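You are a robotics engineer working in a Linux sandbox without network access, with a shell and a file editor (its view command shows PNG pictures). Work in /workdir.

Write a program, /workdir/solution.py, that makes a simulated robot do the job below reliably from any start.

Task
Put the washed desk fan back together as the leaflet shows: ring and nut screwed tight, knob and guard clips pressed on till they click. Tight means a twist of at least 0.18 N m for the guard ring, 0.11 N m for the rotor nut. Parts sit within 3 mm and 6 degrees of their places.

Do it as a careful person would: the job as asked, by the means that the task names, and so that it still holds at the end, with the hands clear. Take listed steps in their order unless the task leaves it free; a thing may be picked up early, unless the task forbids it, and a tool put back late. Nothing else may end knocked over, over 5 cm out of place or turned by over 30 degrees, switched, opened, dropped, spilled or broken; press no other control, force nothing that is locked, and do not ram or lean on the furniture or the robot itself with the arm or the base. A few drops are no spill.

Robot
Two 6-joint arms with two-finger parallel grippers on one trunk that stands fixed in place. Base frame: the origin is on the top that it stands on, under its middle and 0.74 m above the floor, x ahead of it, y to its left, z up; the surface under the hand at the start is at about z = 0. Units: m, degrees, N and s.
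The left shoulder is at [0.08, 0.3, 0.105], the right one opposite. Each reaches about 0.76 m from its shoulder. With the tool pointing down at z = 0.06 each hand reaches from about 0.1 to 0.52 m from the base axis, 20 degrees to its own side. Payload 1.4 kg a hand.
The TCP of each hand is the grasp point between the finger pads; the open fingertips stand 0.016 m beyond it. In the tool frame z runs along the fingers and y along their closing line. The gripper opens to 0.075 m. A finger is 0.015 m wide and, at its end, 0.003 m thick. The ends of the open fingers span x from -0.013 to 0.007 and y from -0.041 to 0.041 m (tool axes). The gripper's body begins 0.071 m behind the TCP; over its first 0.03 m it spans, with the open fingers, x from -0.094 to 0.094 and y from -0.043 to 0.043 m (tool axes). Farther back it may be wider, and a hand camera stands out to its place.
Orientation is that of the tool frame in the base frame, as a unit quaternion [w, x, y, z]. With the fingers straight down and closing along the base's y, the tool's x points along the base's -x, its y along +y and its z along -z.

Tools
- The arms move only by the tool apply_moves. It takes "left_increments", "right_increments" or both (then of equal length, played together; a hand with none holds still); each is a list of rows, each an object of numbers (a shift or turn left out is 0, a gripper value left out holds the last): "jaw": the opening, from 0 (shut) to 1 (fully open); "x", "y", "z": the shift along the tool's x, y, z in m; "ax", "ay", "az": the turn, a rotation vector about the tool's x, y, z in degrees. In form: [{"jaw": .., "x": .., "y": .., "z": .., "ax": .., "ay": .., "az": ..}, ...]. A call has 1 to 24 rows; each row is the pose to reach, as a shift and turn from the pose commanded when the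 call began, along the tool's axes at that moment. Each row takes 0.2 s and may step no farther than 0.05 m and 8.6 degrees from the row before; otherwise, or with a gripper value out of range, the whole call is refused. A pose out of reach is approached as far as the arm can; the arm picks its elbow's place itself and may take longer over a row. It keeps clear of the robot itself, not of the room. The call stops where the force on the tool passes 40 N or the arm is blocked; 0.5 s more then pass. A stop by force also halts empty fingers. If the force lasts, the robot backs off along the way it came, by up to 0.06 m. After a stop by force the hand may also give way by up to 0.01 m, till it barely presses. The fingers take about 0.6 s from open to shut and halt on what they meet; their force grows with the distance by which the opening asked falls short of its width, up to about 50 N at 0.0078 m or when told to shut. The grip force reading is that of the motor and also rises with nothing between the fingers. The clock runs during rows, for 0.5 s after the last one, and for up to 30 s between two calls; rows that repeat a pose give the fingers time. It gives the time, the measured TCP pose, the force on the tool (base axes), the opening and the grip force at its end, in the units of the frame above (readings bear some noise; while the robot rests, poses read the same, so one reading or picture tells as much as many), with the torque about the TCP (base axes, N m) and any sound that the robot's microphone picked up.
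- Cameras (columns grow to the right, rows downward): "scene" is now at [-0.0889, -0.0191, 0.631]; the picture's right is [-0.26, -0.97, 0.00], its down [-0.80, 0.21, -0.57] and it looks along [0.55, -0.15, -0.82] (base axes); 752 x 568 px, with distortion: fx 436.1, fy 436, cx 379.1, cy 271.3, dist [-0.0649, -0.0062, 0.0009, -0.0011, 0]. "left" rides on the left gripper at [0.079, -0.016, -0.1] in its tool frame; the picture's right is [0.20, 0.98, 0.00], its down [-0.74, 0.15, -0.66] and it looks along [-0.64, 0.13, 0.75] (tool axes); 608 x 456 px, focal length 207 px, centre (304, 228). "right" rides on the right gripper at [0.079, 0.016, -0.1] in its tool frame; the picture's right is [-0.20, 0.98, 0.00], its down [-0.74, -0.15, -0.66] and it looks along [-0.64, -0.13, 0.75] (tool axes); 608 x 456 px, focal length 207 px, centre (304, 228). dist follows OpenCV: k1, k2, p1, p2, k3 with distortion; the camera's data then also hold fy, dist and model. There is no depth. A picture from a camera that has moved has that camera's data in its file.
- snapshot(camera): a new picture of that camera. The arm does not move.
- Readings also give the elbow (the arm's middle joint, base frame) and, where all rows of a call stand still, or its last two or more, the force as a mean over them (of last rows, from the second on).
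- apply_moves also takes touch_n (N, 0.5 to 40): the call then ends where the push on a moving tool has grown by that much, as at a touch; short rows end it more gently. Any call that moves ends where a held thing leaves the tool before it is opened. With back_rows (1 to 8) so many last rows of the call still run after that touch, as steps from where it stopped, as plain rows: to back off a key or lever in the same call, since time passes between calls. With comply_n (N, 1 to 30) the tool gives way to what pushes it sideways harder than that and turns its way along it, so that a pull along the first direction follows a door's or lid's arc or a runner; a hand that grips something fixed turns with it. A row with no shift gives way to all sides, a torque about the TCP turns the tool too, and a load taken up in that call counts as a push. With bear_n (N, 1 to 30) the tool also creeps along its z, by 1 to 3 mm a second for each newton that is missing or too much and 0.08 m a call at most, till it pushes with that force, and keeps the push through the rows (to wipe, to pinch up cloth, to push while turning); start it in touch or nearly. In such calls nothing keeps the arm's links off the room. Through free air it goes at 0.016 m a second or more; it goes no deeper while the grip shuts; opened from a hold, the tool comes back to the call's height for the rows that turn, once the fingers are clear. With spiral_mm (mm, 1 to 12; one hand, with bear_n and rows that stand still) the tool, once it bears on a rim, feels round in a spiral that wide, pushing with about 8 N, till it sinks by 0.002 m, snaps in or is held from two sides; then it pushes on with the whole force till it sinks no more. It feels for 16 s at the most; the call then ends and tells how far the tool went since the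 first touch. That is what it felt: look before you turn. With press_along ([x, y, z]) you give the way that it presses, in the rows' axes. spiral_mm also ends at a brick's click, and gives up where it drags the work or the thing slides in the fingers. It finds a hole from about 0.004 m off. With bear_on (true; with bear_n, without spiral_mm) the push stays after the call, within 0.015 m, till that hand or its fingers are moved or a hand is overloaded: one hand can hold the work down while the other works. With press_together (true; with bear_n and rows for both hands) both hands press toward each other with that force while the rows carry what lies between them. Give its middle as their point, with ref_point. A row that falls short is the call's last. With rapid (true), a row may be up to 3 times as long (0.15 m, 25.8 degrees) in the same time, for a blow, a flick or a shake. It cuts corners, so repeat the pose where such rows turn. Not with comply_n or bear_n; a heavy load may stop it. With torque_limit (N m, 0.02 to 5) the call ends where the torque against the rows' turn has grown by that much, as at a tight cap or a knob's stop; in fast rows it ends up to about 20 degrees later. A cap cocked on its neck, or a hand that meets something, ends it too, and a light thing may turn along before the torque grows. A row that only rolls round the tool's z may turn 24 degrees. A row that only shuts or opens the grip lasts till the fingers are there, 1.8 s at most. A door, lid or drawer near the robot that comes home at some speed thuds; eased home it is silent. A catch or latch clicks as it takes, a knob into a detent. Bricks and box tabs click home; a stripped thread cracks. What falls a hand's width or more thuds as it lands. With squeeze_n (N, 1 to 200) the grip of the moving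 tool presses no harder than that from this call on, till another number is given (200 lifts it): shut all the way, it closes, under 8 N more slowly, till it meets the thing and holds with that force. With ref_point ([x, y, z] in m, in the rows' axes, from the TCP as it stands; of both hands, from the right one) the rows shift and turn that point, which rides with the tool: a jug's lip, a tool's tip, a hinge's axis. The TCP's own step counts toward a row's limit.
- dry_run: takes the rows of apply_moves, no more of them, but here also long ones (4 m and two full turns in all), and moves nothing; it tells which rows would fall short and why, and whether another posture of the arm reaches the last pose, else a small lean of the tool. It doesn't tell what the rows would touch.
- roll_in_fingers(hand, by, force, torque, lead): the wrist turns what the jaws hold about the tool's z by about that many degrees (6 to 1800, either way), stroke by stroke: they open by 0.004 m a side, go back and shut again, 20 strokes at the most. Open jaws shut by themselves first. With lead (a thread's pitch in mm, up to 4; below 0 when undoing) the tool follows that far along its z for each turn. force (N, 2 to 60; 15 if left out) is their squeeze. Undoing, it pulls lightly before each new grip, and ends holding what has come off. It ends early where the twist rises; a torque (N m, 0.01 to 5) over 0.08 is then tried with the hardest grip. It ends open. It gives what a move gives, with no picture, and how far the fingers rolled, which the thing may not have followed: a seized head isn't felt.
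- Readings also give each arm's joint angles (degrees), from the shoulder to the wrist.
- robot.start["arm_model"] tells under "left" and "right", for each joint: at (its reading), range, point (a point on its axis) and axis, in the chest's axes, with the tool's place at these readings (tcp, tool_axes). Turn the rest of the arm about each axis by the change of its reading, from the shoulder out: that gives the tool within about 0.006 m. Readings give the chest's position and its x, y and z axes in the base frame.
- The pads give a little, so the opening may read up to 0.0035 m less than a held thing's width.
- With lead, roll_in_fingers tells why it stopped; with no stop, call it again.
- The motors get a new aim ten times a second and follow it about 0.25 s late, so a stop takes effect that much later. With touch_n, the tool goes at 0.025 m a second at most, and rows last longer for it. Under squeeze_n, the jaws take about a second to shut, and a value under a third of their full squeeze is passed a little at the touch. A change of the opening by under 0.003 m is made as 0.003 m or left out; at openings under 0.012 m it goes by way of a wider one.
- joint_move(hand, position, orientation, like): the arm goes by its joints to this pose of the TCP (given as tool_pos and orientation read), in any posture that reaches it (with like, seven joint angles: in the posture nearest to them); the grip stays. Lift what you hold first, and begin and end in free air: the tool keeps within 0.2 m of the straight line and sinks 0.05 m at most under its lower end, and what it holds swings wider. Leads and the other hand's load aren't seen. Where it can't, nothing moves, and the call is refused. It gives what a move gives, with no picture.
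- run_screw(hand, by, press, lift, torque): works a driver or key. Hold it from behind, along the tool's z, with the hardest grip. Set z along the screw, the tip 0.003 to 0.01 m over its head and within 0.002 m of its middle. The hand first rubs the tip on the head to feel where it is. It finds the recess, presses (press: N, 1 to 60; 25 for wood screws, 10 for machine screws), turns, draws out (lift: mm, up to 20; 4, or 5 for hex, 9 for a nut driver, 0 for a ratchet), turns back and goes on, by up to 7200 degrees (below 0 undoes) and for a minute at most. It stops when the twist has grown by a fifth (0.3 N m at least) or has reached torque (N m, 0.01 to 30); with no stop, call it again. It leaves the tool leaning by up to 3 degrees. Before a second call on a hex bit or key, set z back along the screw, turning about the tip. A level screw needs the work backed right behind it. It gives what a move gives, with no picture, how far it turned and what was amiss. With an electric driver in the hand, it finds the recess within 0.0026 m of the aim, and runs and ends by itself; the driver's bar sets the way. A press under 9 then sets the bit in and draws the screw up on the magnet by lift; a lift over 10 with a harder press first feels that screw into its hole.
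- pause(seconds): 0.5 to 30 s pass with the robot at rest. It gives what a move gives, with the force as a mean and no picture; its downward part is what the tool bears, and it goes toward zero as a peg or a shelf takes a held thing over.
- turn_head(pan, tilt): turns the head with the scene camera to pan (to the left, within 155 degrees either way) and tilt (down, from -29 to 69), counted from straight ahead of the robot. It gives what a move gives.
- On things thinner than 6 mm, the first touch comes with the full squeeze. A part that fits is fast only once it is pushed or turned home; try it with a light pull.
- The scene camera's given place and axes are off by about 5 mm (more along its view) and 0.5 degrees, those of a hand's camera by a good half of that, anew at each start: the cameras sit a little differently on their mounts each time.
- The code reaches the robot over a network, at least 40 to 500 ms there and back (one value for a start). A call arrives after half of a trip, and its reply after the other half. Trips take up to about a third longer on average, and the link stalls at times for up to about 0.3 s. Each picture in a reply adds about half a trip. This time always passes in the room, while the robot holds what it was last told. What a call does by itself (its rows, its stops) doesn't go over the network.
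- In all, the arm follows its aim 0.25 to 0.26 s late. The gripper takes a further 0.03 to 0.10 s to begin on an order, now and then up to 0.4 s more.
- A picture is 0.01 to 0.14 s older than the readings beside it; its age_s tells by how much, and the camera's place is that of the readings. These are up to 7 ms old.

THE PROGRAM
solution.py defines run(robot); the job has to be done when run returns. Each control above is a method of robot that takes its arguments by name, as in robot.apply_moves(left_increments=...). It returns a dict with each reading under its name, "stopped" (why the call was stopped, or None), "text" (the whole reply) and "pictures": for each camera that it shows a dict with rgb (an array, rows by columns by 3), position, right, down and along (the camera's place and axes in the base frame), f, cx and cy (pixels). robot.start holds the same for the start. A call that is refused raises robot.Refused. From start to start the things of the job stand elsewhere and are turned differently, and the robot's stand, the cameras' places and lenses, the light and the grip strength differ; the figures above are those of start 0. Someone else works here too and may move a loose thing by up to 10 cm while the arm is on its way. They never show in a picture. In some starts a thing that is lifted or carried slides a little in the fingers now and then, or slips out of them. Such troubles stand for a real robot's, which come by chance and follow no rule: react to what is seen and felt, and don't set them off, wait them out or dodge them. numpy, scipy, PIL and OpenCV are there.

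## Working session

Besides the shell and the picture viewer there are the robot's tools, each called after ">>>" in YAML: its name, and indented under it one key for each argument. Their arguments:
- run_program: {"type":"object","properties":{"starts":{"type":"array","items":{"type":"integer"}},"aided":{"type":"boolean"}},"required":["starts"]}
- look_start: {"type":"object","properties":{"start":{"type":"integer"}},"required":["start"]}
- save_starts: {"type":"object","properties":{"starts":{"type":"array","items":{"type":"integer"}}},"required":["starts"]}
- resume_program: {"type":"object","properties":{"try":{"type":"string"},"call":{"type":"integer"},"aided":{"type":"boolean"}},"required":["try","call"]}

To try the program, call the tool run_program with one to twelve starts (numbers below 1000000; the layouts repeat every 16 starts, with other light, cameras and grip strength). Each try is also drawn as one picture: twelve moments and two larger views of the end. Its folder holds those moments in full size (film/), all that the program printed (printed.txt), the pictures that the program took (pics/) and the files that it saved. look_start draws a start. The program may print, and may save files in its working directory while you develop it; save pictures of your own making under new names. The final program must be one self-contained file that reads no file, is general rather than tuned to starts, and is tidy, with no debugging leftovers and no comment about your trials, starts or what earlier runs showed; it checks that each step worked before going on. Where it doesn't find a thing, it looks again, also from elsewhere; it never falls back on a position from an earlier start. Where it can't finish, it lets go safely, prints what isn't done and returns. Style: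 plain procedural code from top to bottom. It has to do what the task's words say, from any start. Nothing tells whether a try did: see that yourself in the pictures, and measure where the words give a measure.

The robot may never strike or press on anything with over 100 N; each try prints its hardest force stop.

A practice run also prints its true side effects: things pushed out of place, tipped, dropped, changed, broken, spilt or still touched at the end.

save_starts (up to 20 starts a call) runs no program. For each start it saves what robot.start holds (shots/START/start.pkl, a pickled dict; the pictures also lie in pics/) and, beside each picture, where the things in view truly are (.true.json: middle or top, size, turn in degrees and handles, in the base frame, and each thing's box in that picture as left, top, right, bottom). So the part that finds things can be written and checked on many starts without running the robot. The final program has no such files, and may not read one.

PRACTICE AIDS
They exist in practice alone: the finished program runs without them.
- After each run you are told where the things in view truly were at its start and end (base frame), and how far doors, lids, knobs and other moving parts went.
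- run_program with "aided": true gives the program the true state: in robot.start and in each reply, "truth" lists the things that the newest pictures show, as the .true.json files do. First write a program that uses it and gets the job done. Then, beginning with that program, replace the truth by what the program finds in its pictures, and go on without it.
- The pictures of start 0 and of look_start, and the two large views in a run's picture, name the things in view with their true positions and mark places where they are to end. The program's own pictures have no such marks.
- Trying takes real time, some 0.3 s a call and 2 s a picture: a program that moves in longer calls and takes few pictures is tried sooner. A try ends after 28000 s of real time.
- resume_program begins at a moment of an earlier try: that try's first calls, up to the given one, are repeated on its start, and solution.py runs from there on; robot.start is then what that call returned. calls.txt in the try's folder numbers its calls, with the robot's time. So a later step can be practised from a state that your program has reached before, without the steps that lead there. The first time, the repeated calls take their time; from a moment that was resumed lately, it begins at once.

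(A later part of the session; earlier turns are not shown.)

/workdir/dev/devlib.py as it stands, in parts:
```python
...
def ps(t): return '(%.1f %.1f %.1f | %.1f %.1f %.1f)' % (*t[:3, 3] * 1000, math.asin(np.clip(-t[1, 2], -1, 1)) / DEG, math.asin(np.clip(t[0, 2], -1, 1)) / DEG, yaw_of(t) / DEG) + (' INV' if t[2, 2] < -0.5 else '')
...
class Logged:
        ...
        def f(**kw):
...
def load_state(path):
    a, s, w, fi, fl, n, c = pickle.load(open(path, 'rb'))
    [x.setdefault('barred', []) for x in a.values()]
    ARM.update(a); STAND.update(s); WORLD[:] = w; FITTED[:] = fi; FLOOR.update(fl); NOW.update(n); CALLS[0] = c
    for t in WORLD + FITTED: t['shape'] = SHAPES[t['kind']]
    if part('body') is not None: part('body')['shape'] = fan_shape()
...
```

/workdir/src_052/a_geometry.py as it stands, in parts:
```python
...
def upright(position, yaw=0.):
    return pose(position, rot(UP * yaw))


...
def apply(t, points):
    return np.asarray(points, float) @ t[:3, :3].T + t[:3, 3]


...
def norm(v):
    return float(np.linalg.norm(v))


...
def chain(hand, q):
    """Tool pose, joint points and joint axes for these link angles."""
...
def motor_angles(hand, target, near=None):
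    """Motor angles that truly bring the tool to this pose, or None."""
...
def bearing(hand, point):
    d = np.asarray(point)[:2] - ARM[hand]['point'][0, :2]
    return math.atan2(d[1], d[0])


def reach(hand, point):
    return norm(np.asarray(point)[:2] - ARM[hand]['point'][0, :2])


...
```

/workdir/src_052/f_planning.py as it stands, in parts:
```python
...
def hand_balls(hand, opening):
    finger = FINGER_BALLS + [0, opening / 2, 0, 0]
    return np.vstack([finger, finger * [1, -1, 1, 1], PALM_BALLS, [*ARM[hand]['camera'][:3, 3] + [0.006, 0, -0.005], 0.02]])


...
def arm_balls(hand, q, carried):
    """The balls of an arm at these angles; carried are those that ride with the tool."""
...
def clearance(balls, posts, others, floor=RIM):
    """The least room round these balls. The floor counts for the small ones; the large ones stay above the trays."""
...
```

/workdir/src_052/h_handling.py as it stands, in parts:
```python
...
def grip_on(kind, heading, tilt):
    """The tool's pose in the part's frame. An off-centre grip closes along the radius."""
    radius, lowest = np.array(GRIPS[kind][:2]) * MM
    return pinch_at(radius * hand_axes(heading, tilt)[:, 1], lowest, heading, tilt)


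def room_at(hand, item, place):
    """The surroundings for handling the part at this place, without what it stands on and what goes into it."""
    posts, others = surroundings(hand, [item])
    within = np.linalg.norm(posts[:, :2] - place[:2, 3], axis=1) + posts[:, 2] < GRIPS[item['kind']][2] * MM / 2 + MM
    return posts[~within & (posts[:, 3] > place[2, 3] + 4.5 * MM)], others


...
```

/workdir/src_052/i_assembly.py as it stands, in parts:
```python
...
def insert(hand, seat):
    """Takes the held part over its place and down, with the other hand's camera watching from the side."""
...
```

>>> run_program:
  starts: [224,226,227,230,231,234,235,237,238,239,243,250]
  aided: true

```text
start 224: the program ran to its end; ended at 1828 s after 795 calls; force stops 0; side effects: none; picture: runs/053_start224/film.png
truly, at the start (base frame, m): desk fan body middle [0.319, -0.182, 0.084], turned 177.0 degrees; rear guard middle [0.379, 0.214, 0.036], turned -5.0 degrees; fan rotor middle [0.254, -0.429, 0.02], turned -55.0 degrees; front guard middle [0.397, -0.582, 0.029], turned -90.0 degrees; speed knob middle [0.16, 0.234, 0.008], turned -177.0 degrees; guard ring middle [0.454, -0.006, 0.011], turned 166.0 degrees; rotor nut middle [0.217, 0.205, 0.015], turned 7.0 degrees; guard clip middle [0.19, -0.029, 0.013], turned -86.0 degrees; guard clip middle [0.263, -0.015, 0.013], turned 134.0 degrees; guard clip middle [0.434, -0.431, 0.013], turned 179.0 degrees; guard clip middle [0.284, -0.596, 0.013], turned 58.0 degrees; daisy t-shirt middle [0.282, 0.437, 0.044], its own corners (two of the hem, then the upper outer ends) [[0.29, 0.343, 0.003], [0.264, 0.447, 0.002], [0.411, 0.356, 0.012], [0.223, 0.368, 0.001]], the middle of its top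 edge [0.314, 0.547, 0.005], 12% lying open; right fan tray middle [0.335, -0.515, 0.006], turned -90.0 degrees; left fan tray middle [0.335, 0.125, 0.006], turned -90.0 degrees
truly, at the end (base frame, m): desk fan body middle [0.293, -0.165, 0.084], turned 178.0 degrees; rear guard middle [0.293, -0.199, 0.136], turned -92.0 degrees; fan rotor middle [0.292, -0.199, 0.141], turned -3.0 degrees; front guard middle [0.293, -0.199, 0.177], turned -1.0 degrees; speed knob middle [0.295, -0.087, 0.03], turned 136.0 degrees; guard ring middle [0.292, -0.199, 0.115], turned 127.0 degrees; rotor nut middle [0.292, -0.199, 0.166], turned -95.0 degrees; guard clip middle [0.366, -0.13, 0.165], turned -26.0 degrees; guard clip middle [0.219, -0.269, 0.165], turned 144.0 degrees; guard clip middle [0.362, -0.273, 0.165], turned 153.0 degrees; guard clip middle [0.223, -0.126, 0.165], turned -179.0 degrees; daisy t-shirt middle [0.282, 0.437, 0.044], its own corners (two of the hem, then the upper outer ends) [[0.29, 0.343, 0.003], [0.264, 0.447, 0.002], [0.411, 0.356, 0.012], [0.223, 0.368, 0.001]], the middle of its top edge [0.314, 0.547, 0.005], 12% lying open; right fan tray middle [0.335, -0.515, 0.006], turned -90.0 degrees; left fan tray middle [0.335, 0.125, 0.006], turned -90.0 degrees
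The fan is put together.

start 226: the program ran to its end; ended at 1588 s after 732 calls; force stops 0; side effects: none; picture: runs/053_start226/film.png
truly, at the start (base frame, m): desk fan body middle [0.399, -0.131, 0.084], turned 100.0 degrees; rear guard middle [0.457, 0.259, 0.036], turned -164.0 degrees; fan rotor middle [0.304, -0.379, 0.02], turned -55.0 degrees; front guard middle [0.447, -0.532, 0.029], turned -90.0 degrees; speed knob middle [0.492, 0.132, 0.013], turned 99.0 degrees; guard ring middle [0.462, 0.061, 0.011], turned -84.0 degrees; rotor nut middle [0.279, 0.17, 0.015], turned 98.0 degrees; guard clip middle [0.223, 0.213, 0.013], turned -129.0 degrees; guard clip middle [0.33, 0.235, 0.013], turned -33.0 degrees; guard clip middle [0.259, -0.545, 0.013], turned -134.0 degrees; guard clip middle [0.26, -0.6, 0.013], turned 126.0 degrees; left fan tray middle [0.36, 0.16, 0.006], turned -84.0 degrees; right fan tray middle [0.385, -0.465, 0.006], turned -90.0 degrees; daisy t-shirt middle [0.332, 0.487, 0.044], its own corners (two of the hem, then the upper outer ends) [[0.34, 0.393, 0.003], [0.314, 0.497, 0.002], [0.461, 0.406, 0.012], [0.273, 0.418, 0.001]], the middle of its top edge [0.364, 0.597, 0.005], 12% lying open; desk fan leaflet middle [0.647, -0.145, 0.133], turned -90.0 degrees
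truly, at the end (base frame, m): desk fan body middle [0.28, -0.092, 0.084], turned 99.0 degrees; rear guard middle [0.247, -0.098, 0.136], turned 98.0 degrees; fan rotor middle [0.247, -0.098, 0.141], turned 7.0 degrees; front guard middle [0.246, -0.097, 0.177], turned 8.0 degrees; speed knob middle [0.357, -0.08, 0.03], turned 94.0 degrees; guard ring middle [0.246, -0.098, 0.115], turned -125.0 degrees; rotor nut middle [0.246, -0.098, 0.166], turned 64.0 degrees; guard clip middle [0.166, -0.037, 0.165], turned -90.0 degrees; guard clip middle [0.307, -0.017, 0.165], turned -62.0 degrees; guard clip middle [0.186, -0.178, 0.165], turned -25.0 degrees; guard clip middle [0.327, -0.158, 0.165], turned 146.0 degrees; daisy t-shirt middle [0.332, 0.487, 0.044], its own corners (two of the hem, then the upper outer ends) [[0.34, 0.393, 0.003], [0.314, 0.497, 0.002], [0.461, 0.406, 0.012], [0.273, 0.418, 0.001]], the middle of its top edge [0.364, 0.597, 0.005], 12% lying open; right fan tray middle [0.385, -0.465, 0.006], turned -90.0 degrees; left fan tray middle [0.361, 0.16, 0.006], turned -84.0 degrees
The fan is put together.

start 227: the program ran to its end; ended at 1927 s after 761 calls; force stops 0; side effects: none; picture: runs/053_start227/film.png
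truly, at the start (base frame, m): desk fan body middle [0.422, -0.052, 0.084], turned -90.0 degrees; rear guard middle [0.376, 0.378, 0.036], turned -179.0 degrees; fan rotor middle [0.304, -0.279, 0.02], turned -55.0 degrees; front guard middle [0.447, -0.432, 0.029], turned -90.0 degrees; speed knob middle [0.245, 0.217, 0.013], turned -8.0 degrees; guard ring middle [0.475, 0.165, 0.011], turned -90.0 degrees; rotor nut middle [0.407, 0.185, 0.015], turned -52.0 degrees; guard clip middle [0.202, 0.264, 0.007], turned 85.0 degrees; guard clip middle [0.329, 0.165, 0.013], turned 155.0 degrees; guard clip middle [0.464, -0.311, 0.013], turned 121.0 degrees; guard clip middle [0.327, -0.431, 0.013], turned -129.0 degrees; left fan tray middle [0.385, 0.275, 0.006], turned -90.0 degrees; right fan tray middle [0.385, -0.365, 0.006], turned -90.0 degrees; daisy t-shirt middle [0.332, 0.587, 0.044], its own corners (two of the hem, then the upper outer ends) [[0.34, 0.493, 0.003], [0.314, 0.597, 0.002], [0.461, 0.506, 0.012], [0.273, 0.518, 0.001]], the middle of its top edge [0.364, 0.697, 0.005], 12% lying open; desk fan leaflet middle [0.647, -0.045, 0.133], turned -90.0 degrees
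truly, at the end (base frame, m): desk fan body middle [0.236, -0.003, 0.084], turned -98.0 degrees; rear guard middle [0.269, -0.008, 0.136], turned 173.0 degrees; fan rotor middle [0.269, -0.008, 0.141], turned -10.0 degrees; front guard middle [0.269, -0.008, 0.177], turned -7.0 degrees; speed knob middle [0.158, 0.007, 0.03], turned -84.0 degrees; guard ring middle [0.269, -0.008, 0.115], turned -136.0 degrees; rotor nut middle [0.269, -0.008, 0.166], turned -91.0 degrees; guard clip middle [0.207, 0.072, 0.165], turned 39.0 degrees; guard clip middle [0.189, -0.069, 0.165], turned 176.0 degrees; guard clip middle [0.349, 0.054, 0.165], turned 168.0 degrees; guard clip middle [0.331, -0.088, 0.165], turned 37.0 degrees; daisy t-shirt middle [0.332, 0.587, 0.044], its own corners (two of the hem, then the upper outer ends) [[0.34, 0.493, 0.003], [0.314, 0.597, 0.002], [0.461, 0.506, 0.012], [0.273, 0.518, 0.001]], the middle of its top edge [0.364, 0.697, 0.005], 12% lying open; right fan tray middle [0.385, -0.365, 0.006], turned -90.0 degrees; left fan tray middle [0.385, 0.275, 0.006], turned -90.0 degrees
The fan is put together.

start 230: the program ran to its end; ended at 1858 s after 777 calls; force stops 0; side effects: none; picture: runs/053_start230/film.png
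truly, at the start (base frame, m): desk fan body middle [0.42, -0.087, 0.084], turned 90.0 degrees; rear guard middle [0.398, 0.289, 0.036], turned -91.0 degrees; fan rotor middle [0.304, -0.379, 0.02], turned -55.0 degrees; front guard middle [0.447, -0.532, 0.029], turned -90.0 degrees; speed knob middle [0.447, 0.155, 0.013], turned 129.0 degrees; guard ring middle [0.433, 0.078, 0.011], turned 33.0 degrees; rotor nut middle [0.512, 0.136, 0.015], turned -95.0 degrees; guard clip middle [0.332, 0.166, 0.013], turned -81.0 degrees; guard clip middle [0.253, 0.218, 0.013], turned 56.0 degrees; guard clip middle [0.238, -0.608, 0.013], turned -178.0 degrees; guard clip middle [0.279, -0.548, 0.013], turned 7.0 degrees; left fan tray middle [0.385, 0.175, 0.006], turned -90.0 degrees; right fan tray middle [0.385, -0.465, 0.006], turned -90.0 degrees; daisy t-shirt middle [0.332, 0.487, 0.044], its own corners (two of the hem, then the upper outer ends) [[0.34, 0.393, 0.003], [0.314, 0.497, 0.002], [0.461, 0.406, 0.012], [0.273, 0.418, 0.001]], the middle of its top edge [0.364, 0.597, 0.005], 12% lying open; desk fan leaflet middle [0.648, -0.164, 0.133], turned -90.0 degrees
truly, at the end (base frame, m): desk fan body middle [0.285, -0.074, 0.084], turned 92.0 degrees; rear guard middle [0.251, -0.076, 0.136], turned -178.0 degrees; fan rotor middle [0.251, -0.076, 0.141], turned 1.0 degrees; front guard middle [0.251, -0.076, 0.177], turned 2.0 degrees; speed knob middle [0.363, -0.071, 0.03], turned 103.0 degrees; guard ring middle [0.251, -0.076, 0.115], turned -7.0 degrees; rotor nut middle [0.251, -0.076, 0.166], turned -147.0 degrees; guard clip middle [0.32, -0.002, 0.165], turned -89.0 degrees; guard clip middle [0.177, -0.007, 0.165], turned 92.0 degrees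; guard clip middle [0.325, -0.144, 0.165], turned 155.0 degrees; guard clip middle [0.182, -0.149, 0.165], turned 103.0 degrees; daisy t-shirt middle [0.332, 0.487, 0.044], its own corners (two of the hem, then the upper outer ends) [[0.34, 0.393, 0.003], [0.314, 0.497, 0.002], [0.461, 0.406, 0.012], [0.273, 0.418, 0.001]], the middle of its top edge [0.364, 0.597, 0.005], 12% lying open; right fan tray middle [0.385, -0.465, 0.006], turned -90.0 degrees; left fan tray middle [0.385, 0.175, 0.006], turned -90.0 degrees
Setback: the body met something.
The fan is put together.

start 231: the simulator could not run this start; take another

start 234: the program ran to its end; ended at 1904 s after 851 calls; force stops 0; side effects: none; picture: runs/053_start234/film.png
truly, at the start (base frame, m): desk fan body middle [0.423, -0.152, 0.084], turned -82.0 degrees; rear guard middle [0.441, 0.268, 0.036], turned -99.0 degrees; fan rotor middle [0.304, -0.379, 0.02], turned -55.0 degrees; front guard middle [0.447, -0.532, 0.029], turned -90.0 degrees; speed knob middle [0.217, -0.002, 0.008], turned 21.0 degrees; guard ring middle [0.498, -0.014, 0.006], turned 117.0 degrees; rotor nut middle [0.261, 0.268, 0.015], turned -10.0 degrees; guard clip middle [0.213, 0.151, 0.008], turned -59.0 degrees; guard clip middle [0.287, 0.133, 0.013], turned -9.0 degrees; guard clip middle [0.239, -0.654, 0.007], turned -174.0 degrees; guard clip middle [0.276, -0.658, 0.007], turned -1.0 degrees; left fan tray middle [0.385, 0.175, 0.006], turned -90.0 degrees; right fan tray middle [0.385, -0.465, 0.006], turned -90.0 degrees; daisy t-shirt middle [0.332, 0.487, 0.044], its own corners (two of the hem, then the upper outer ends) [[0.34, 0.393, 0.003], [0.314, 0.497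, 0.002], [0.461, 0.406, 0.012], [0.273, 0.418, 0.001]], the middle of its top edge [0.364, 0.597, 0.005], 12% lying open; desk fan leaflet middle [0.647, -0.145, 0.133], turned -90.0 degrees
truly, at the end (base frame, m): desk fan body middle [0.31, -0.13, 0.084], turned -79.0 degrees; rear guard middle [0.343, -0.123, 0.136], turned -169.0 degrees; fan rotor middle [0.343, -0.124, 0.141], turned 9.0 degrees; front guard middle [0.343, -0.124, 0.177], turned 11.0 degrees; speed knob middle [0.233, -0.145, 0.03], turned 15.0 degrees; guard ring middle [0.343, -0.124, 0.115], turned 58.0 degrees; rotor nut middle [0.343, -0.124, 0.166], turned -4.0 degrees; guard clip middle [0.26, -0.067, 0.165], turned -102.0 degrees; guard clip middle [0.287, -0.207, 0.165], turned -73.0 degrees; guard clip middle [0.4, -0.04, 0.165], turned 141.0 degrees; guard clip middle [0.427, -0.18, 0.165], turned 122.0 degrees; daisy t-shirt middle [0.332, 0.487, 0.044], its own corners (two of the hem, then the upper outer ends) [[0.34, 0.393, 0.003], [0.314, 0.497, 0.002], [0.461, 0.406, 0.012], [0.273, 0.418, 0.001]], the middle of its top edge [0.364, 0.597, 0.005], 12% lying open; right fan tray middle [0.385, -0.465, 0.006], turned -90.0 degrees; left fan tray middle [0.385, 0.175, 0.006], turned -90.0 degrees
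Setback: the clip is not where it was seen.
The fan is put together.

start 235: the program ran to its end; ended at 1994 s after 917 calls; force stops 0; side effects: none; picture: runs/053_start235/film.png
truly, at the start (base frame, m): desk fan body middle [0.394, -0.112, 0.084], turned 72.0 degrees; rear guard middle [0.383, 0.27, 0.036], turned -85.0 degrees; fan rotor middle [0.304, -0.379, 0.02], turned -55.0 degrees; front guard middle [0.447, -0.532, 0.029], turned -90.0 degrees; speed knob middle [0.509, 0.153, 0.013], turned -125.0 degrees; guard ring middle [0.483, 0.068, 0.011], turned -39.0 degrees; rotor nut middle [0.442, 0.137, 0.015], turned 177.0 degrees; guard clip middle [0.237, 0.274, 0.013], turned 167.0 degrees; guard clip middle [0.384, 0.156, 0.013], turned -125.0 degrees; guard clip middle [0.214, -0.502, 0.008], turned -4.0 degrees; guard clip middle [0.318, -0.553, 0.013], turned 32.0 degrees; left fan tray middle [0.374, 0.185, 0.006], turned -86.0 degrees; right fan tray middle [0.385, -0.465, 0.006], turned -90.0 degrees; daisy t-shirt middle [0.332, 0.487, 0.044], its own corners (two of the hem, then the upper outer ends) [[0.34, 0.393, 0.003], [0.314, 0.497, 0.002], [0.461, 0.406, 0.012], [0.273, 0.418, 0.001]], the middle of its top edge [0.364, 0.597, 0.005], 12% lying open; desk fan leaflet middle [0.647, -0.145, 0.133], turned -90.0 degrees
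truly, at the end (base frame, m): desk fan body middle [0.284, -0.084, 0.084], turned 81.0 degrees; rear guard middle [0.251, -0.078, 0.136], turned -99.0 degrees; fan rotor middle [0.25, -0.079, 0.141], turned -11.0 degrees; front guard middle [0.251, -0.078, 0.177], turned -9.0 degrees; guard ring middle [0.251, -0.079, 0.115], turned -86.0 degrees; rotor nut middle [0.251, -0.079, 0.166], turned 138.0 degrees; guard clip middle [0.192, 0.004, 0.165], turned 59.0 degrees; guard clip middle [0.333, -0.019, 0.165], turned -178.0 degrees; guard clip middle [0.169, -0.137, 0.165], turned 37.0 degrees; guard clip middle [0.31, -0.16, 0.165], turned 143.0 degrees; daisy t-shirt middle [0.332, 0.487, 0.044], its own corners (two of the hem, then the upper outer ends) [[0.34, 0.393, 0.003], [0.314, 0.497, 0.002], [0.461, 0.406, 0.012], [0.273, 0.418, 0.001]], the middle of its top edge [0.364, 0.597, 0.005], 12% lying open; right fan tray middle [0.385, -0.465, 0.006], turned -90.0 degrees; left fan tray middle [0.374, 0.185, 0.006], turned -86.0 degrees
Setback: the nut has been moved.
The fan is put together.

start 237: the program ran to its end; ended at 1891 s after 802 calls; force stops 0; side effects: none; picture: runs/053_start237/film.png
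truly, at the start (base frame, m): desk fan body middle [0.419, 0.2, 0.084], turned -88.0 degrees; rear guard middle [0.443, 0.537, 0.036], turned -90.0 degrees; fan rotor middle [0.304, -0.079, 0.02], turned -55.0 degrees; front guard middle [0.447, -0.232, 0.029], turned -90.0 degrees; speed knob middle [0.385, 0.343, 0.013], turned 114.0 degrees; guard ring middle [0.475, 0.365, 0.011], turned -90.0 degrees; rotor nut middle [0.339, 0.391, 0.015], turned 90.0 degrees; guard clip middle [0.261, 0.461, 0.013], turned -66.0 degrees; guard clip middle [0.22, 0.298, 0.008], turned -55.0 degrees; guard clip middle [0.212, -0.313, 0.008], turned 132.0 degrees; guard clip middle [0.335, -0.222, 0.013], turned -56.0 degrees; right fan tray middle [0.385, -0.165, 0.006], turned -90.0 degrees; left fan tray middle [0.385, 0.475, 0.006], turned -90.0 degrees; desk fan leaflet middle [0.647, 0.155, 0.133], turned -90.0 degrees
truly, at the end (base frame, m): desk fan body middle [0.234, 0.14, 0.084], turned -90.0 degrees; rear guard middle [0.268, 0.141, 0.136], turned -180.0 degrees; fan rotor middle [0.268, 0.141, 0.141], turned -1.0 degrees; front guard middle [0.268, 0.141, 0.177], turned 0.0 degrees; speed knob middle [0.156, 0.14, 0.03], turned 10.0 degrees; guard ring middle [0.268, 0.141, 0.115], turned 123.0 degrees; rotor nut middle [0.268, 0.141, 0.166], turned 29.0 degrees; guard clip middle [0.261, 0.461, 0.013], turned -66.0 degrees; guard clip middle [0.22, 0.298, 0.008], turned -55.0 degrees; guard clip middle [0.161, -0.313, 0.008], turned 132.0 degrees; guard clip middle [0.335, -0.222, 0.013], turned -57.0 degrees; left fan tray middle [0.385, 0.475, 0.006], turned -90.0 degrees; right fan tray middle [0.385, -0.165, 0.006], turned -90.0 degrees; daisy t-shirt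 middle [0.332, 0.787, 0.044], its own corners (two of the hem, then the upper outer ends) [[0.34, 0.693, 0.003], [0.314, 0.797, 0.002], [0.461, 0.706, 0.012], [0.273, 0.718, 0.001]], the middle of its top edge [0.364, 0.897, 0.005], 12% lying open
Setback: the rear guard does not sit right.
Setback: the clip has been moved.
Setback: cannot get a good grip on the clip.
Setback: cannot get a good grip on the clip.
Setback: cannot get a good grip on the clip.
Setback: cannot get a good grip on the clip.
Setback: cannot get a good grip on the clip.
Setback: cannot get a good grip on the clip.
Setback: cannot get a good grip on the clip.
Setback: cannot get a good grip on the clip.
Not done: mount clip, mount clip, mount clip, mount clip

start 238: the program ran to its end; ended at 2036 s after 829 calls; force stops 0; side effects: none; picture: runs/053_start238/film.png
truly, at the start (base frame, m): desk fan body middle [0.415, 0.162, 0.084], turned -93.0 degrees; rear guard middle [0.492, 0.547, 0.036], turned -37.0 degrees; fan rotor middle [0.304, -0.079, 0.02], turned -55.0 degrees; front guard middle [0.447, -0.232, 0.029], turned -90.0 degrees; guard ring middle [0.451, 0.372, 0.011], turned 85.0 degrees; rotor nut middle [0.321, 0.36, 0.015], turned -23.0 degrees; guard clip middle [0.263, 0.297, 0.008], turned 14.0 degrees; guard clip middle [0.296, 0.401, 0.013], turned 89.0 degrees; guard clip middle [0.211, -0.334, 0.008], turned -108.0 degrees; guard clip middle [0.254, -0.215, 0.013], turned -64.0 degrees; right fan tray middle [0.385, -0.165, 0.006], turned -90.0 degrees; left fan tray middle [0.385, 0.475, 0.006], turned -90.0 degrees; desk fan leaflet middle [0.647, 0.155, 0.133], turned -90.0 degrees
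truly, at the end (base frame, m): desk fan body middle [0.232, 0.145, 0.084], turned -93.0 degrees; rear guard middle [0.266, 0.143, 0.136], turned -94.0 degrees; fan rotor middle [0.266, 0.143, 0.141], turned -7.0 degrees; front guard middle [0.266, 0.144, 0.177], turned -4.0 degrees; speed knob middle [0.155, 0.15, 0.03], turned 35.0 degrees; guard ring middle [0.266, 0.143, 0.115], turned 40.0 degrees; rotor nut middle [0.266, 0.143, 0.166], turned -60.0 degrees; guard clip middle [0.2, 0.219, 0.165], turned 58.0 degrees; guard clip middle [0.342, 0.21, 0.165], turned 99.0 degrees; guard clip middle [0.19, 0.077, 0.165], turned -133.0 degrees; guard clip middle [0.333, 0.067, 0.165], turned -24.0 degrees; left fan tray middle [0.385, 0.475, 0.006], turned -90.0 degrees; right fan tray middle [0.385, -0.165, 0.006], turned -90.0 degrees; daisy t-shirt middle [0.332, 0.787, 0.044], its own corners (two of the hem, then the upper outer ends) [[0.34, 0.693, 0.003], [0.314, 0.797, 0.002], [0.461, 0.706, 0.012], [0.273, 0.718, 0.001]], the middle of its top edge [0.364, 0.897, 0.005], 12% lying open
Setback: the rear guard has been moved.
The fan is put together.

start 239: the program ran to its end; ended at 1617 s after 711 calls; force stops 0; side effects: none; picture: runs/053_start239/film.png
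truly, at the start (base frame, m): desk fan body middle [0.422, -0.08, 0.084], turned 95.0 degrees; rear guard middle [0.365, 0.378, 0.036], turned 2.0 degrees; fan rotor middle [0.292, -0.298, 0.02], turned -53.0 degrees; front guard middle [0.44, -0.446, 0.029], turned -88.0 degrees; speed knob middle [0.376, 0.168, 0.013], turned -88.0 degrees; guard ring middle [0.442, 0.164, 0.011], turned -74.0 degrees; rotor nut middle [0.301, 0.137, 0.015], turned -35.0 degrees; guard clip middle [0.24, 0.128, 0.013], turned 4.0 degrees; guard clip middle [0.269, 0.245, 0.013], turned -86.0 degrees; guard clip middle [0.317, -0.532, 0.013], turned -37.0 degrees; left fan tray middle [0.368, 0.272, 0.006], turned -87.0 degrees; right fan tray middle [0.376, -0.381, 0.006], turned -88.0 degrees; daisy t-shirt middle [0.332, 0.587, 0.044], its own corners (two of the hem, then the upper outer ends) [[0.34, 0.493, 0.003], [0.314, 0.597, 0.002], [0.461, 0.506, 0.012], [0.273, 0.518, 0.001]], the middle of its top edge [0.364, 0.697, 0.005], 12% lying open; desk fan leaflet middle [0.647, -0.045, 0.133], turned -90.0 degrees
truly, at the end (base frame, m): desk fan body middle [0.284, -0.041, 0.084], turned 92.0 degrees; rear guard middle [0.249, -0.042, 0.136], turned -88.0 degrees; fan rotor middle [0.25, -0.042, 0.141], turned 3.0 degrees; front guard middle [0.25, -0.041, 0.177], turned 2.0 degrees; guard ring middle [0.25, -0.042, 0.115], turned -118.0 degrees; rotor nut middle [0.25, -0.042, 0.166], turned -56.0 degrees; guard clip middle [0.319, 0.032, 0.165], turned 16.0 degrees; guard clip middle [0.176, 0.027, 0.165], turned -69.0 degrees; guard clip middle [0.18, -0.115, 0.165], turned -80.0 degrees; guard clip middle [0.323, -0.111, 0.165], turned -179.0 degrees; daisy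 t-shirt middle [0.332, 0.587, 0.044], its own corners (two of the hem, then the upper outer ends) [[0.34, 0.493, 0.003], [0.314, 0.597, 0.002], [0.461, 0.506, 0.012], [0.273, 0.518, 0.001]], the middle of its top edge [0.364, 0.697, 0.005], 12% lying open; right fan tray middle [0.376, -0.381, 0.006], turned -88.0 degrees; left fan tray middle [0.368, 0.272, 0.006], turned -87.0 degrees
The fan is put together.

start 243: the program did not end by itself; ended at 99 s after 58 calls; force stops 0; side effects: none; picture: runs/053_start243/film.png
truly, at the start (base frame, m): desk fan body middle [0.422, -0.052, 0.084], turned -90.0 degrees; rear guard middle [0.376, 0.378, 0.036], turned -179.0 degrees; fan rotor middle [0.304, -0.279, 0.02], turned -55.0 degrees; front guard middle [0.447, -0.432, 0.029], turned -90.0 degrees; speed knob middle [0.245, 0.217, 0.013], turned -8.0 degrees; guard ring middle [0.475, 0.165, 0.011], turned -90.0 degrees; rotor nut middle [0.407, 0.185, 0.015], turned -52.0 degrees; guard clip middle [0.202, 0.264, 0.007], turned 85.0 degrees; guard clip middle [0.329, 0.165, 0.013], turned 155.0 degrees; guard clip middle [0.464, -0.311, 0.013], turned 121.0 degrees; guard clip middle [0.327, -0.431, 0.013], turned -129.0 degrees; left fan tray middle [0.385, 0.275, 0.006], turned -90.0 degrees; right fan tray middle [0.385, -0.365, 0.006], turned -90.0 degrees; daisy t-shirt middle [0.332, 0.587, 0.044], its own corners (two of the hem, then the upper outer ends) [[0.34, 0.493, 0.003], [0.314, 0.597, 0.002], [0.461, 0.506, 0.012], [0.273, 0.518, 0.001]], the middle of its top edge [0.364, 0.697, 0.005], 12% lying open; desk fan leaflet middle [0.647, -0.045, 0.133], turned -90.0 degrees
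truly, at the end (base frame, m): desk fan body middle [0.422, -0.052, 0.084], turned -90.0 degrees; rear guard middle [0.376, 0.378, 0.036], turned -179.0 degrees; fan rotor middle [0.304, -0.279, 0.02], turned -55.0 degrees; front guard middle [0.447, -0.432, 0.029], turned -90.0 degrees; speed knob middle [0.245, 0.217, 0.013], turned -8.0 degrees; guard ring middle [0.475, 0.165, 0.011], turned -90.0 degrees; rotor nut middle [0.407, 0.185, 0.015], turned -52.0 degrees; guard clip middle [0.202, 0.264, 0.007], turned 85.0 degrees; guard clip middle [0.329, 0.165, 0.013], turned 155.0 degrees; guard clip middle [0.464, -0.311, 0.013], turned 121.0 degrees; guard clip middle [0.327, -0.431, 0.013], turned -129.0 degrees; daisy t-shirt middle [0.332, 0.587, 0.044], its own corners (two of the hem, then the upper outer ends) [[0.34, 0.493, 0.003], [0.314, 0.597, 0.002], [0.461, 0.506, 0.012], [0.273, 0.518, 0.001]], the middle of its top edge [0.364, 0.697, 0.005], 12% lying open; right fan tray middle [0.385, -0.365, 0.006], turned -90.0 degrees; left fan tray middle [0.385, 0.275, 0.006], turned -90.0 degrees

start 250: the simulator could not run this start; take another
```

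```bash
cd /workdir; free -m; ls runs/053_start243 runs/053_start231 runs/053_start250 2>&1 | head -30; tail -5 runs/053_start243/log.txt | cut -c1-200; cat runs/053_start243/printed.txt | tail; tail -3 runs/053_start243/calls.txt; ls -la --time-style=full-iso runs/053_*/log.txt | cut -c30-120; dmesg 2>/dev/null | tail -5
```

```text
               total        used        free      shared  buff/cache   available
Mem:            3984         324        3704          13         158        3659
Swap:              0           0           0
runs/053_start231:
ck_56.pkl
log.txt
pics
printed.txt
solution.py

runs/053_start243:
calls.txt
film
film.png
log.txt
pics
printed.txt
solution.py

runs/053_start250:
ck_56.pkl
log.txt
pics
printed.txt
solution.py
[0 0] ===== start_up
[42 60] calibrate [195 216 195 352 221 313 251 187 255 179 206 296 221 278 264 133 277 296 286]
[42 60] found body 0.69 (458 -48) front guard 0.51 (449 -426) rear guard 0.57 (371 381) rotor 0.86 (299 -273) ring 0.89 (470 171) nut 0.87 (401 192) knob 0.84 (242 222) clip 0.91 (323 171) clip 0.91 (
[42 60] stand (0.0 0.0 -1.7 | -0.1 -0.5 0.0)
56 98.2 s apply_moves
57 99.3 s turn_head
58 99.3 s snapshot
6 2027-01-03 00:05:24.520363390 +0000 runs/053_start224/log.txt
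6 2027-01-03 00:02:46.568356728 +0000 runs/053_start226/log.txt
5 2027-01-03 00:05:50.812364499 +0000 runs/053_start227/log.txt
4 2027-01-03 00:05:18.192363123 +0000 runs/053_start230/log.txt
8 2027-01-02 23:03:49.076207522 +0000 runs/053_start231/log.txt
3 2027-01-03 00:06:38.528366511 +0000 runs/053_start234/log.txt
3 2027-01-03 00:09:23.280373460 +0000 runs/053_start235/log.txt
6 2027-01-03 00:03:33.224358696 +0000 runs/053_start237/log.txt
5 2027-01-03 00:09:55.280374810 +0000 runs/053_start238/log.txt
0 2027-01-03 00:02:33.324356169 +0000 runs/053_start239/log.txt
6 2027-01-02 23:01:30.360201671 +0000 runs/053_start243/log.txt
5 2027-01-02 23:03:51.916207642 +0000 runs/053_start250/log.txt
```

```bash
cd /workdir && n=$(grep -n "TROUBLE the clip has been moved" runs/053_start237/log.txt | head -1 | cut -d: -f1); sed -n "$((n-4)),$((n+26))p" runs/053_start237/log.txt | grep -v " CK " | cut -c1-190; echo; n=$(grep -n "TROUBLE the rear guard" runs/053_start237/log.txt | head -1 | cut -d: -f1); sed -n "$((n-14)),$((n+10))p" runs/053_start237/log.txt | grep -v " CK " | cut -c1-200
```

```text
[609 1388] choose left clip merit 0.14 tilt 45 aside 21 36 pinch [-1.25  2.16 12.53]
[609 1388] hand_across right (209.4 -314.9 3.4 | 0.5 -2.5 4.3)
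[609 1388] choose right clip merit 0.44 tilt 17 aside 10 -101 pinch [-2.5  0.  11.8]
[609 1388] choose left clip merit 0.67 tilt 32 aside 32 -16 pinch [-0.    0.   12.27]
[612 1399] TROUBLE the clip has been moved
[612 1399] take failed f0.78 gap 26.0 d344
[632 1437] fan (266.5 139.4 -0.4 | -0.1 -0.3 -179.8) f0.76 l0.80 d348
[632 1437] found body 0.76 (266 139) clip 0.85 (257 462) clip 0.84 (335 -222) clip 0.76 (218 294) clip 0.75 (158 -309) back 0.56 {'left': np.float64(0.76), 'right': 0.49}
[636 1447] no travel right None
[636 1447] examine right clip (157.2 -315.6 4.1 | -2.5 -0.5 -7.3) f0.77 T(161 -313 0 | tilt 0 yaw 132) d358
[636 1447] choose right clip none
[637 1456] choose left clip none
[637 1456] hand_across right (157.2 -315.6 4.1 | -2.5 -0.5 -7.3)
[637 1456] choose right clip none
[637 1456] choose right clip none
[637 1456] choose right clip none
[637 1456] choose right clip none
[637 1456] choose right clip none
[637 1456] choose right clip none
[637 1456] choose right clip none
[637 1456] choose right clip none
[637 1456] choose right clip none
[637 1456] choose right clip none
[637 1456] choose right clip none
[637 1456] TROUBLE cannot get a good grip on the clip
[655 1494] fan (266.3 139.7 -1.3 | -0.0 -0.1 -179.8) f0.69 l0.78 d362
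[655 1494] found body 0.76 (266 140) clip 0.84 (260 462) clip 0.83 (335 -222) clip 0.75 (158 -309) clip 0.74 (218 294) back 0.56 {'left': np.float64(0.76), 'right': 0.49}
[659 1506] no travel right None
[659 1506] examine right clip (157.5 -315.2 4.5 | -1.8 -0.3 -0.9) f0.81 T(161 -313 0 | tilt 0 yaw 132) d372
[659 1506] choose right clip none
[660 1513] choose left clip none

[156 325]   load rear guard f0.59 dgrip [-0.1 -0.2  0.5  0.  -0.  -0.1] rel (1.4 -0.7 173.6 | 0.2 1.2 90.3) w0.52 fan f0.73 l0.35 ERR -0.9 -0.3 0.6 tilt 1 d66
[156 325] line_up (0.0 0.0 121.0 | -0.0 0.0 90.0)
[158 325]   load rear guard f0.57 dgrip [ 0.1  0.1 -0.2  0.   0.   0. ] rel (1.8 -0.4 173.5 | -0.0 1.4 91.2) w0.50 fan f0.77 l0.35 ERR -0.5 0.0 0.5 tilt 1 d76
[163 339]   load rear guard f0.64 dgrip [ 0.4  0.3 -0.8  0.1  0.2 -0. ] rel (1.0 -0.3 125.6 | 0.7 0.9 90.3) w0.71 fan f0.63 l0.35 ERR -0.5 -0.2 0.6 tilt 1 d81
[163 339] line_up (0.2 -0.1 108.7 | -0.0 0.0 90.0)
[165 339]   load rear guard f0.64 dgrip [-0.   0.1  0.1 -0.1 -0.   0.1] rel (1.0 -0.4 125.5 | 0.8 0.9 90.3) w0.70 fan f0.65 l0.35 ERR -0.5 -0.4 0.5 tilt 1 d86
[172 354]   load rear guard f0.60 dgrip [-0.1  0.  -0.1 -0.  -0.1  0. ] rel (0.1 -1.1 115.9 | -0.1 1.0 89.5) w0.61 fan f0.57 l0.35 ERR -0.3 0.4 -0.1 tilt 1 d91
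[178 363]   load rear guard f0.61 dgrip [-0.  -0.   0.1  0.   0.  -0. ] rel (0.6 0.2 116.3 | 0.0 1.1 89.2) w0.63 fan f0.62 l0.35 ERR -0.8 -0.3 0.3 tilt 1 d96
[179 367]   dip 15.6 True [-1.7, 3.0, 2.8]
[181 367]   load rear guard f0.55 dgrip [-1.2 -1.2 -1.   0.9 -0.2 -0.6] rel (0.4 -0.2 107.9 | 0.1 -2.5 91.2) w0.45 fan f0.45 l0.35 ERR -0.0 -0.9 0.9 tilt 3 d120
[182 377]   press 3 8 True [-0.2, 0.1, 5.4] z 156.2
[184 377]   load rear guard f0.64 dgrip [-1.7 -2.  -0.9  1.4 -0.2 -1. ] rel (-0.2 0.6 106.6 | 0.2 -3.7 93.9) w0.64 fan f0.48 l0.35 ERR -0.1 0.9 -0.5 tilt 4 d126
[189 385] fan (265.0 137.7 -0.4 | -0.4 0.1 176.3) f0.47 l0.35 d130
[189 385] inspect False rear guard (0.4 -0.6 105.4 | -0.5 0.1 90.2) f0.42 l0.39 T(266 140 105 | tilt 0 yaw -179) T(267 140 0 | tilt 0 yaw -179) d131
[189 385] TROUBLE the rear guard does not sit right
[211 432] fan (264.3 138.5 0.6 | -0.4 0.1 -179.2) f0.58 l0.74 d135
[211 432] found body 0.76 (264 138) front guard 0.56 (449 -234) rotor 0.81 (302 -81) ring 0.81 (473 363) nut 0.89 (338 390) clip 0.88 (257 462) clip 0.74 (221 297) clip 0.73 (332 -222) clip 0.71 (209 
[231 473] found body 0.76 (264 138) front guard 0.68 (449 -234) rotor 0.87 (302 -81) ring 0.82 (473 363) nut 0.89 (338 387) clip 0.89 (263 462) clip 0.82 (209 -312) clip 0.80 (332 -222) clip 0.77 (215
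[237 492] fan (265.1 138.3 -0.2 | 0.1 -0.0 -178.7) f0.50 l1.00 d139
[237 492] stray True rear guard (0.3 -0.2 104.9 | 0.2 0.1 89.9) f0.70 l0.85 d142
[237 492] fan (264.6 139.1 0.9 | 0.1 -0.0 -178.8) f0.49 l1.00 d146
[237 492] inspect True rear guard (0.4 -0.5 105.3 | 0.2 0.6 89.9) f0.59 l0.70 T(266 140 105 | tilt 0 yaw -179) T(267 140 0 | tilt 0 yaw -179) d147
[237 492] ===== mount ring
[243 512] examine left ring (473.6 363.5 17.0 | 0.1 0.8 -1.6) INV f0.90 T(475 365 5 | tilt 0 yaw -90) d157
```

```bash
cd /workdir && tail -n 3 runs/053_start231/log.txt runs/053_start250/log.txt | cut -c1-200; ls runs/053_start237/ck_*; cat > dev/t_near.py <<'EOF'
import sys; sys.path.insert(0,'/workdir/dev')
from devlib import *
ck=sorted(glob.glob('/workdir/runs/053_start237/ck_*.pkl'),key=lambda f:int(f.split('_')[-1][:-4]))[-1]
load_state(ck); NOW['reply']={h+'_finger_gap':0.026 for h in HANDS}
print(np.degrees(ARM['right']['range']).T, ARM['right']['point'][:2], np.degrees(ARM['right']['offset']), ARM['right']['shift'])
item=min([t for t in WORLD if t['kind']=='clip'],key=lambda t:t['pose'][0,3]); print(ps(item['pose']))
hand='right'
def parts(hand,q):
    arm,(tool,points,_)=ARM[hand],chain(hand,q)
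    wrist,*bulges=apply(tool,[WRIST,(-0.018,0,-0.072),(0.075,0,-0.117)])
    own=np.vstack([points[0]*[1,1,0.4],np.linspace(points[1],points[2],7)])
    apart=np.linalg.norm(np.array(bulges)[:,None]-own,axis=2)-KEEP_OFF
    lim=np.minimum(q-arm['range'][:,0],arm['range'][:,1]-q)
    return 'joint %d %.0f deg | palm %.0f(%d) cam %.0f(%d) wrist %.0f'%(lim.argmin(),lim.min()/DEG,apart[0].min()*1e3,apart[0].argmin(),apart[1].min()*1e3,apart[1].argmin(),(reach(hand,wrist)-0.06)*1e3)
for r in (0.157,):
  item['pose']=upright((r,-0.315,0.003)); room=room_at(hand,item,item['pose'])
  for tilt in (-32,-24,-16,-8,0,10,20,30,40):
    for aside in (0,-30,-60,-90,-110,-130):
        tool=item['pose']@grip_on('clip',bearing(hand,item['pose'][:3,3])+aside*DEG,tilt*DEG)
        q=motor_angles(hand,tool)
        if q is None: print(tilt,aside,'no ik'); continue
        print(tilt,aside,np.degrees(q).round(0),parts(hand,q),'free %.0f'%(1e3*clearance(arm_balls(hand,q,hand_balls(hand,0.026)),*room,floor=-1.)))
EOF
OMP_NUM_THREADS=1 python dev/t_near.py
```

```text
==> runs/053_start231/log.txt <==
[62 127] spot (260.0 140.0 0.0 | -0.0 0.0 -177.8)
[62 127] choose left body merit 0.98 tilt 16 aside -12 11 pinch [  0.     0.   117.42]
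[68 140] take left body f0.85 gap 25.2 grip err [-0.88  0.    0.7 ] d4

==> runs/053_start250/log.txt <==
[62 128] spot (330.0 -130.0 0.0 | -0.0 0.0 -172.5)
[62 128] choose right body merit 0.96 tilt 16 aside 6 -5 pinch [  0.    -0.   117.42]
[72 147] take right body f0.91 gap 24.8 grip err [-2.95 -0.   -0.12] d4
runs/053_start237/ck_128.pkl
runs/053_start237/ck_237.pkl
runs/053_start237/ck_304.pkl
runs/053_start237/ck_367.pkl
runs/053_start237/ck_403.pkl
runs/053_start237/ck_440.pkl
runs/053_start237/ck_56.pkl
runs/053_start237/ck_562.pkl
runs/053_start237/ck_599.pkl
runs/053_start237/ck_798.pkl
runs/053_start237/ck_81.pkl
[[-148.  -88.    2.  -88.    2. -118.]
 [ 173.  118.  175.   88.  178.  118.]] [[ 0.06 -0.3   0.06]
 [ 0.08 -0.3   0.1 ]] [-0.11  0.55 -0.14  2.04  0.04 -4.95] [0.01 0.   0.  ]
(157.2 -314.9 4.7 | -1.2 -1.0 -3.7)
-32 0 [-10.  10. 133.  67.  90.   4.] joint 3 21 deg | palm 18(1) cam -3(3) wrist 168 free 6
-32 -30 [-27.   9. 134.  66.  84.  15.] joint 3 22 deg | palm 15(1) cam 5(2) wrist 161 free 6
-32 -60 [-45.   4. 139.  64.  78.  26.] joint 3 24 deg | palm 2(1) cam 14(2) wrist 140 free -27
-32 -90 [-64.  -4. 147.  62.  73.  36.] joint 3 26 deg | palm -18(1) cam 22(2) wrist 107 free -46
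-32 -110 [-78. -12. 153.  62.  70.  42.] joint 2 22 deg | palm -34(1) cam 25(2) wrist 79 free -36
-32 -130 [-94. -22. 159.  64.  69.  46.] joint 2 16 deg | palm -50(1) cam 26(2) wrist 47 free -38
-24 0 [-10.   1. 137.  64.  90.   4.] joint 3 24 deg | palm 8(1) cam -15(2) wrist 149 free 2
-24 -30 [-26.  -0. 138.  64.  85.  17.] joint 3 24 deg | palm 5(1) cam -4(2) wrist 143 free 11
-24 -60 [-43.  -5. 142.  62.  80.  29.] joint 3 26 deg | palm -6(1) cam 12(2) wrist 123 free -11
-24 -90 [-60. -14. 149.  62.  76.  42.] joint 2 26 deg | palm -24(1) cam 28(2) wrist 91 free -28
-24 -110 [-72. -22. 154.  63.  73.  50.] joint 2 21 deg | palm -38(1) cam 35(1) wrist 65 free -23
-24 -130 [-85. -33. 159.  67.  72.  56.] joint 2 16 deg | palm -53(1) cam 40(1) wrist 35 free -37
-16 0 [-10.  -8. 141.  61.  90.   4.] joint 3 27 deg | palm -2(1) cam -28(2) wrist 128 free -17
-16 -30 [-24.  -9. 142.  61.  86.  19.] joint 3 27 deg | palm -4(1) cam -11(2) wrist 122 free 2
-16 -60 [-39. -14. 145.  61.  83.  34.] joint 3 27 deg | palm -14(1) cam 13(1) wrist 104 free 9
-16 -90 [-54. -23. 151.  62.  79.  49.] joint 2 24 deg | palm -29(1) cam 32(1) wrist 76 free -11
-16 -110 [-63. -32. 155.  64.  77.  59.] joint 2 20 deg | palm -41(1) cam 42(1) wrist 51 free -24
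-16 -130 [-73. -42. 158.  69.  76.  70.] joint 2 17 deg | palm -54(1) cam 50(0) wrist 23 free -39
-8 0 [-10. -18. 145.  59.  90.   4.] joint 3 29 deg | palm -13(1) cam -39(2) wrist 104 free -35
-8 -30 [-22. -19. 145.  59.  88.  21.] joint 3 29 deg | palm -15(1) cam -16(1) wrist 100 free -8
-8 -60 [-35. -24. 148.  60.  86.  39.] joint 2 27 deg | palm -22(1) cam 11(1) wrist 85 free 3
-8 -90 [-46. -32. 152.  62.  84.  58.] joint 2 23 deg | palm -34(1) cam 37(1) wrist 60 free -15
-8 -110 [-52. -39. 155.  65.  83.  71.] joint 2 20 deg | palm -43(1) cam 49(0) wrist 40 free -24
-8 -130 [-57. -48. 157.  70.  83.  87.] joint 2 18 deg | palm -53(1) cam 58(0) wrist 17 free -41
0 0 [-10. -28. 149.  57.  90.   4.] joint 2 26 deg | palm -24(1) cam -48(2) wrist 80 free -52
0 -30 [-19. -29. 149.  58.  90.  24.] joint 2 26 deg | palm -25(1) cam -22(1) wrist 76 free -20
0 -60 [-28. -32. 151.  60.  90.  45.] joint 2 24 deg | palm -29(1) cam 12(1) wrist 65 free -7
0 -90 [-35. -38. 153.  63.  90.  68.] joint 2 22 deg | palm -37(1) cam 40(0) wrist 47 free -18
0 -110 [-38. -43. 154.  67.  90.  86.] joint 2 21 deg | palm -43(1) cam 54(0) wrist 33 free -24
0 -130 [-38. -48. 155.  71.  90. 106.] joint 5 12 deg | palm -50(1) cam 66(0) wrist 17 free -39
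10 0 [-10. -42. 153.  57.  90.   3.] joint 2 22 deg | palm -39(1) cam -55(1) wrist 48 free -65
10 -30 [-14. -42. 153.  58.  94.  29.] joint 2 22 deg | palm -38(1) cam -23(1) wrist 47 free -30
10 -60 [-17. -42. 153.  61.  98.  57.] joint 2 22 deg | palm -38(1) cam 12(0) wrist 43 free -17
10 -90 [-18. -42. 153.  66. 100.  85.] joint 3 22 deg | palm -40(1) cam 43(0) wrist 37 free -19
10 -110 [-18. -42. 153.  69. 100. 106.] joint 5 12 deg | palm -41(1) cam 61(0) wrist 33 free -24
10 -130 [-17. -42. 153.  73.  99. 127.] joint 5 -9 deg | palm -43(1) cam 75(0) wrist 29 free -40
20 0 [-11. -57. 157.  59.  89.   3.] joint 2 18 deg | palm -54(1) cam -53(2) wrist 16 free -77
20 -30 [ -4. -55. 156.  60. 101.  38.] joint 2 19 deg | palm -51(1) cam -27(0) wrist 19 free -33
20 -60 [  0. -48. 154.  64. 109.  73.] joint 2 21 deg | palm -46(1) cam 10(0) wrist 27 free -26
20 -90 [  1. -40. 152.  70. 110. 105.] joint 5 13 deg | palm -40(1) cam 46(0) wrist 38 free -17
20 -110 [ -0. -36. 151.  73. 107. 125.] joint 5 -7 deg | palm -36(1) cam 66(0) wrist 44 free -20
20 -130 [ -3. -32. 150.  75. 104. 143.] joint 5 -25 deg | palm -34(1) cam 82(0) wrist 50 free -34
30 0 [-13. -74. 160.  62.  88.   1.] joint 1 14 deg | palm -68(1) cam -62(0) wrist -16 free -66
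30 -30 [ 15. -64. 158.  65. 113.  55.] joint 2 17 deg | palm -62(1) cam -35(0) wrist -4 free -36
30 -60 [ 22. -47. 155.  70. 120.  95.] joint 3 18 deg | palm -50(1) cam 8(0) wrist 22 free -30
30 -90 [ 18. -32. 151.  74. 116. 125.] joint 5 -7 deg | palm -37(1) cam 48(0) wrist 48 free -18
30 -110 [ 13. -25. 148.  76. 112. 141.] joint 5 -23 deg | palm -30(1) cam 70(0) wrist 62 free -18
30 -130 [  7. -20. 146.  78. 106. 154.] joint 5 -36 deg | palm -24(1) cam 87(0) wrist 74 free -22
40 0 [-21. -91. 161.  68.  82.  -5.] joint 1 -3 deg | palm -81(1) cam -74(0) wrist -47 free -65
40 -30 [ 47. -61. 160.  76. 129.  90.] joint 3 12 deg | palm -68(1) cam -38(0) wrist -14 free -46
40 -60 [ 42. -37. 155.  76. 126. 121.] joint 5 -3 deg | palm -51(1) cam 8(0) wrist 28 free -30
40 -90 [ 31. -21. 149.  77. 119. 142.] joint 5 -24 deg | palm -32(1) cam 50(0) wrist 64 free -15
40 -110 [ 22. -14. 146.  79. 114. 153.] joint 5 -35 deg | palm -22(1) cam 73(0) wrist 84 free -12
40 -130 [ 13.  -8. 142.  81. 107. 162.] joint 5 -44 deg | palm -13(1) cam 91(0) wrist 100 free -7
```

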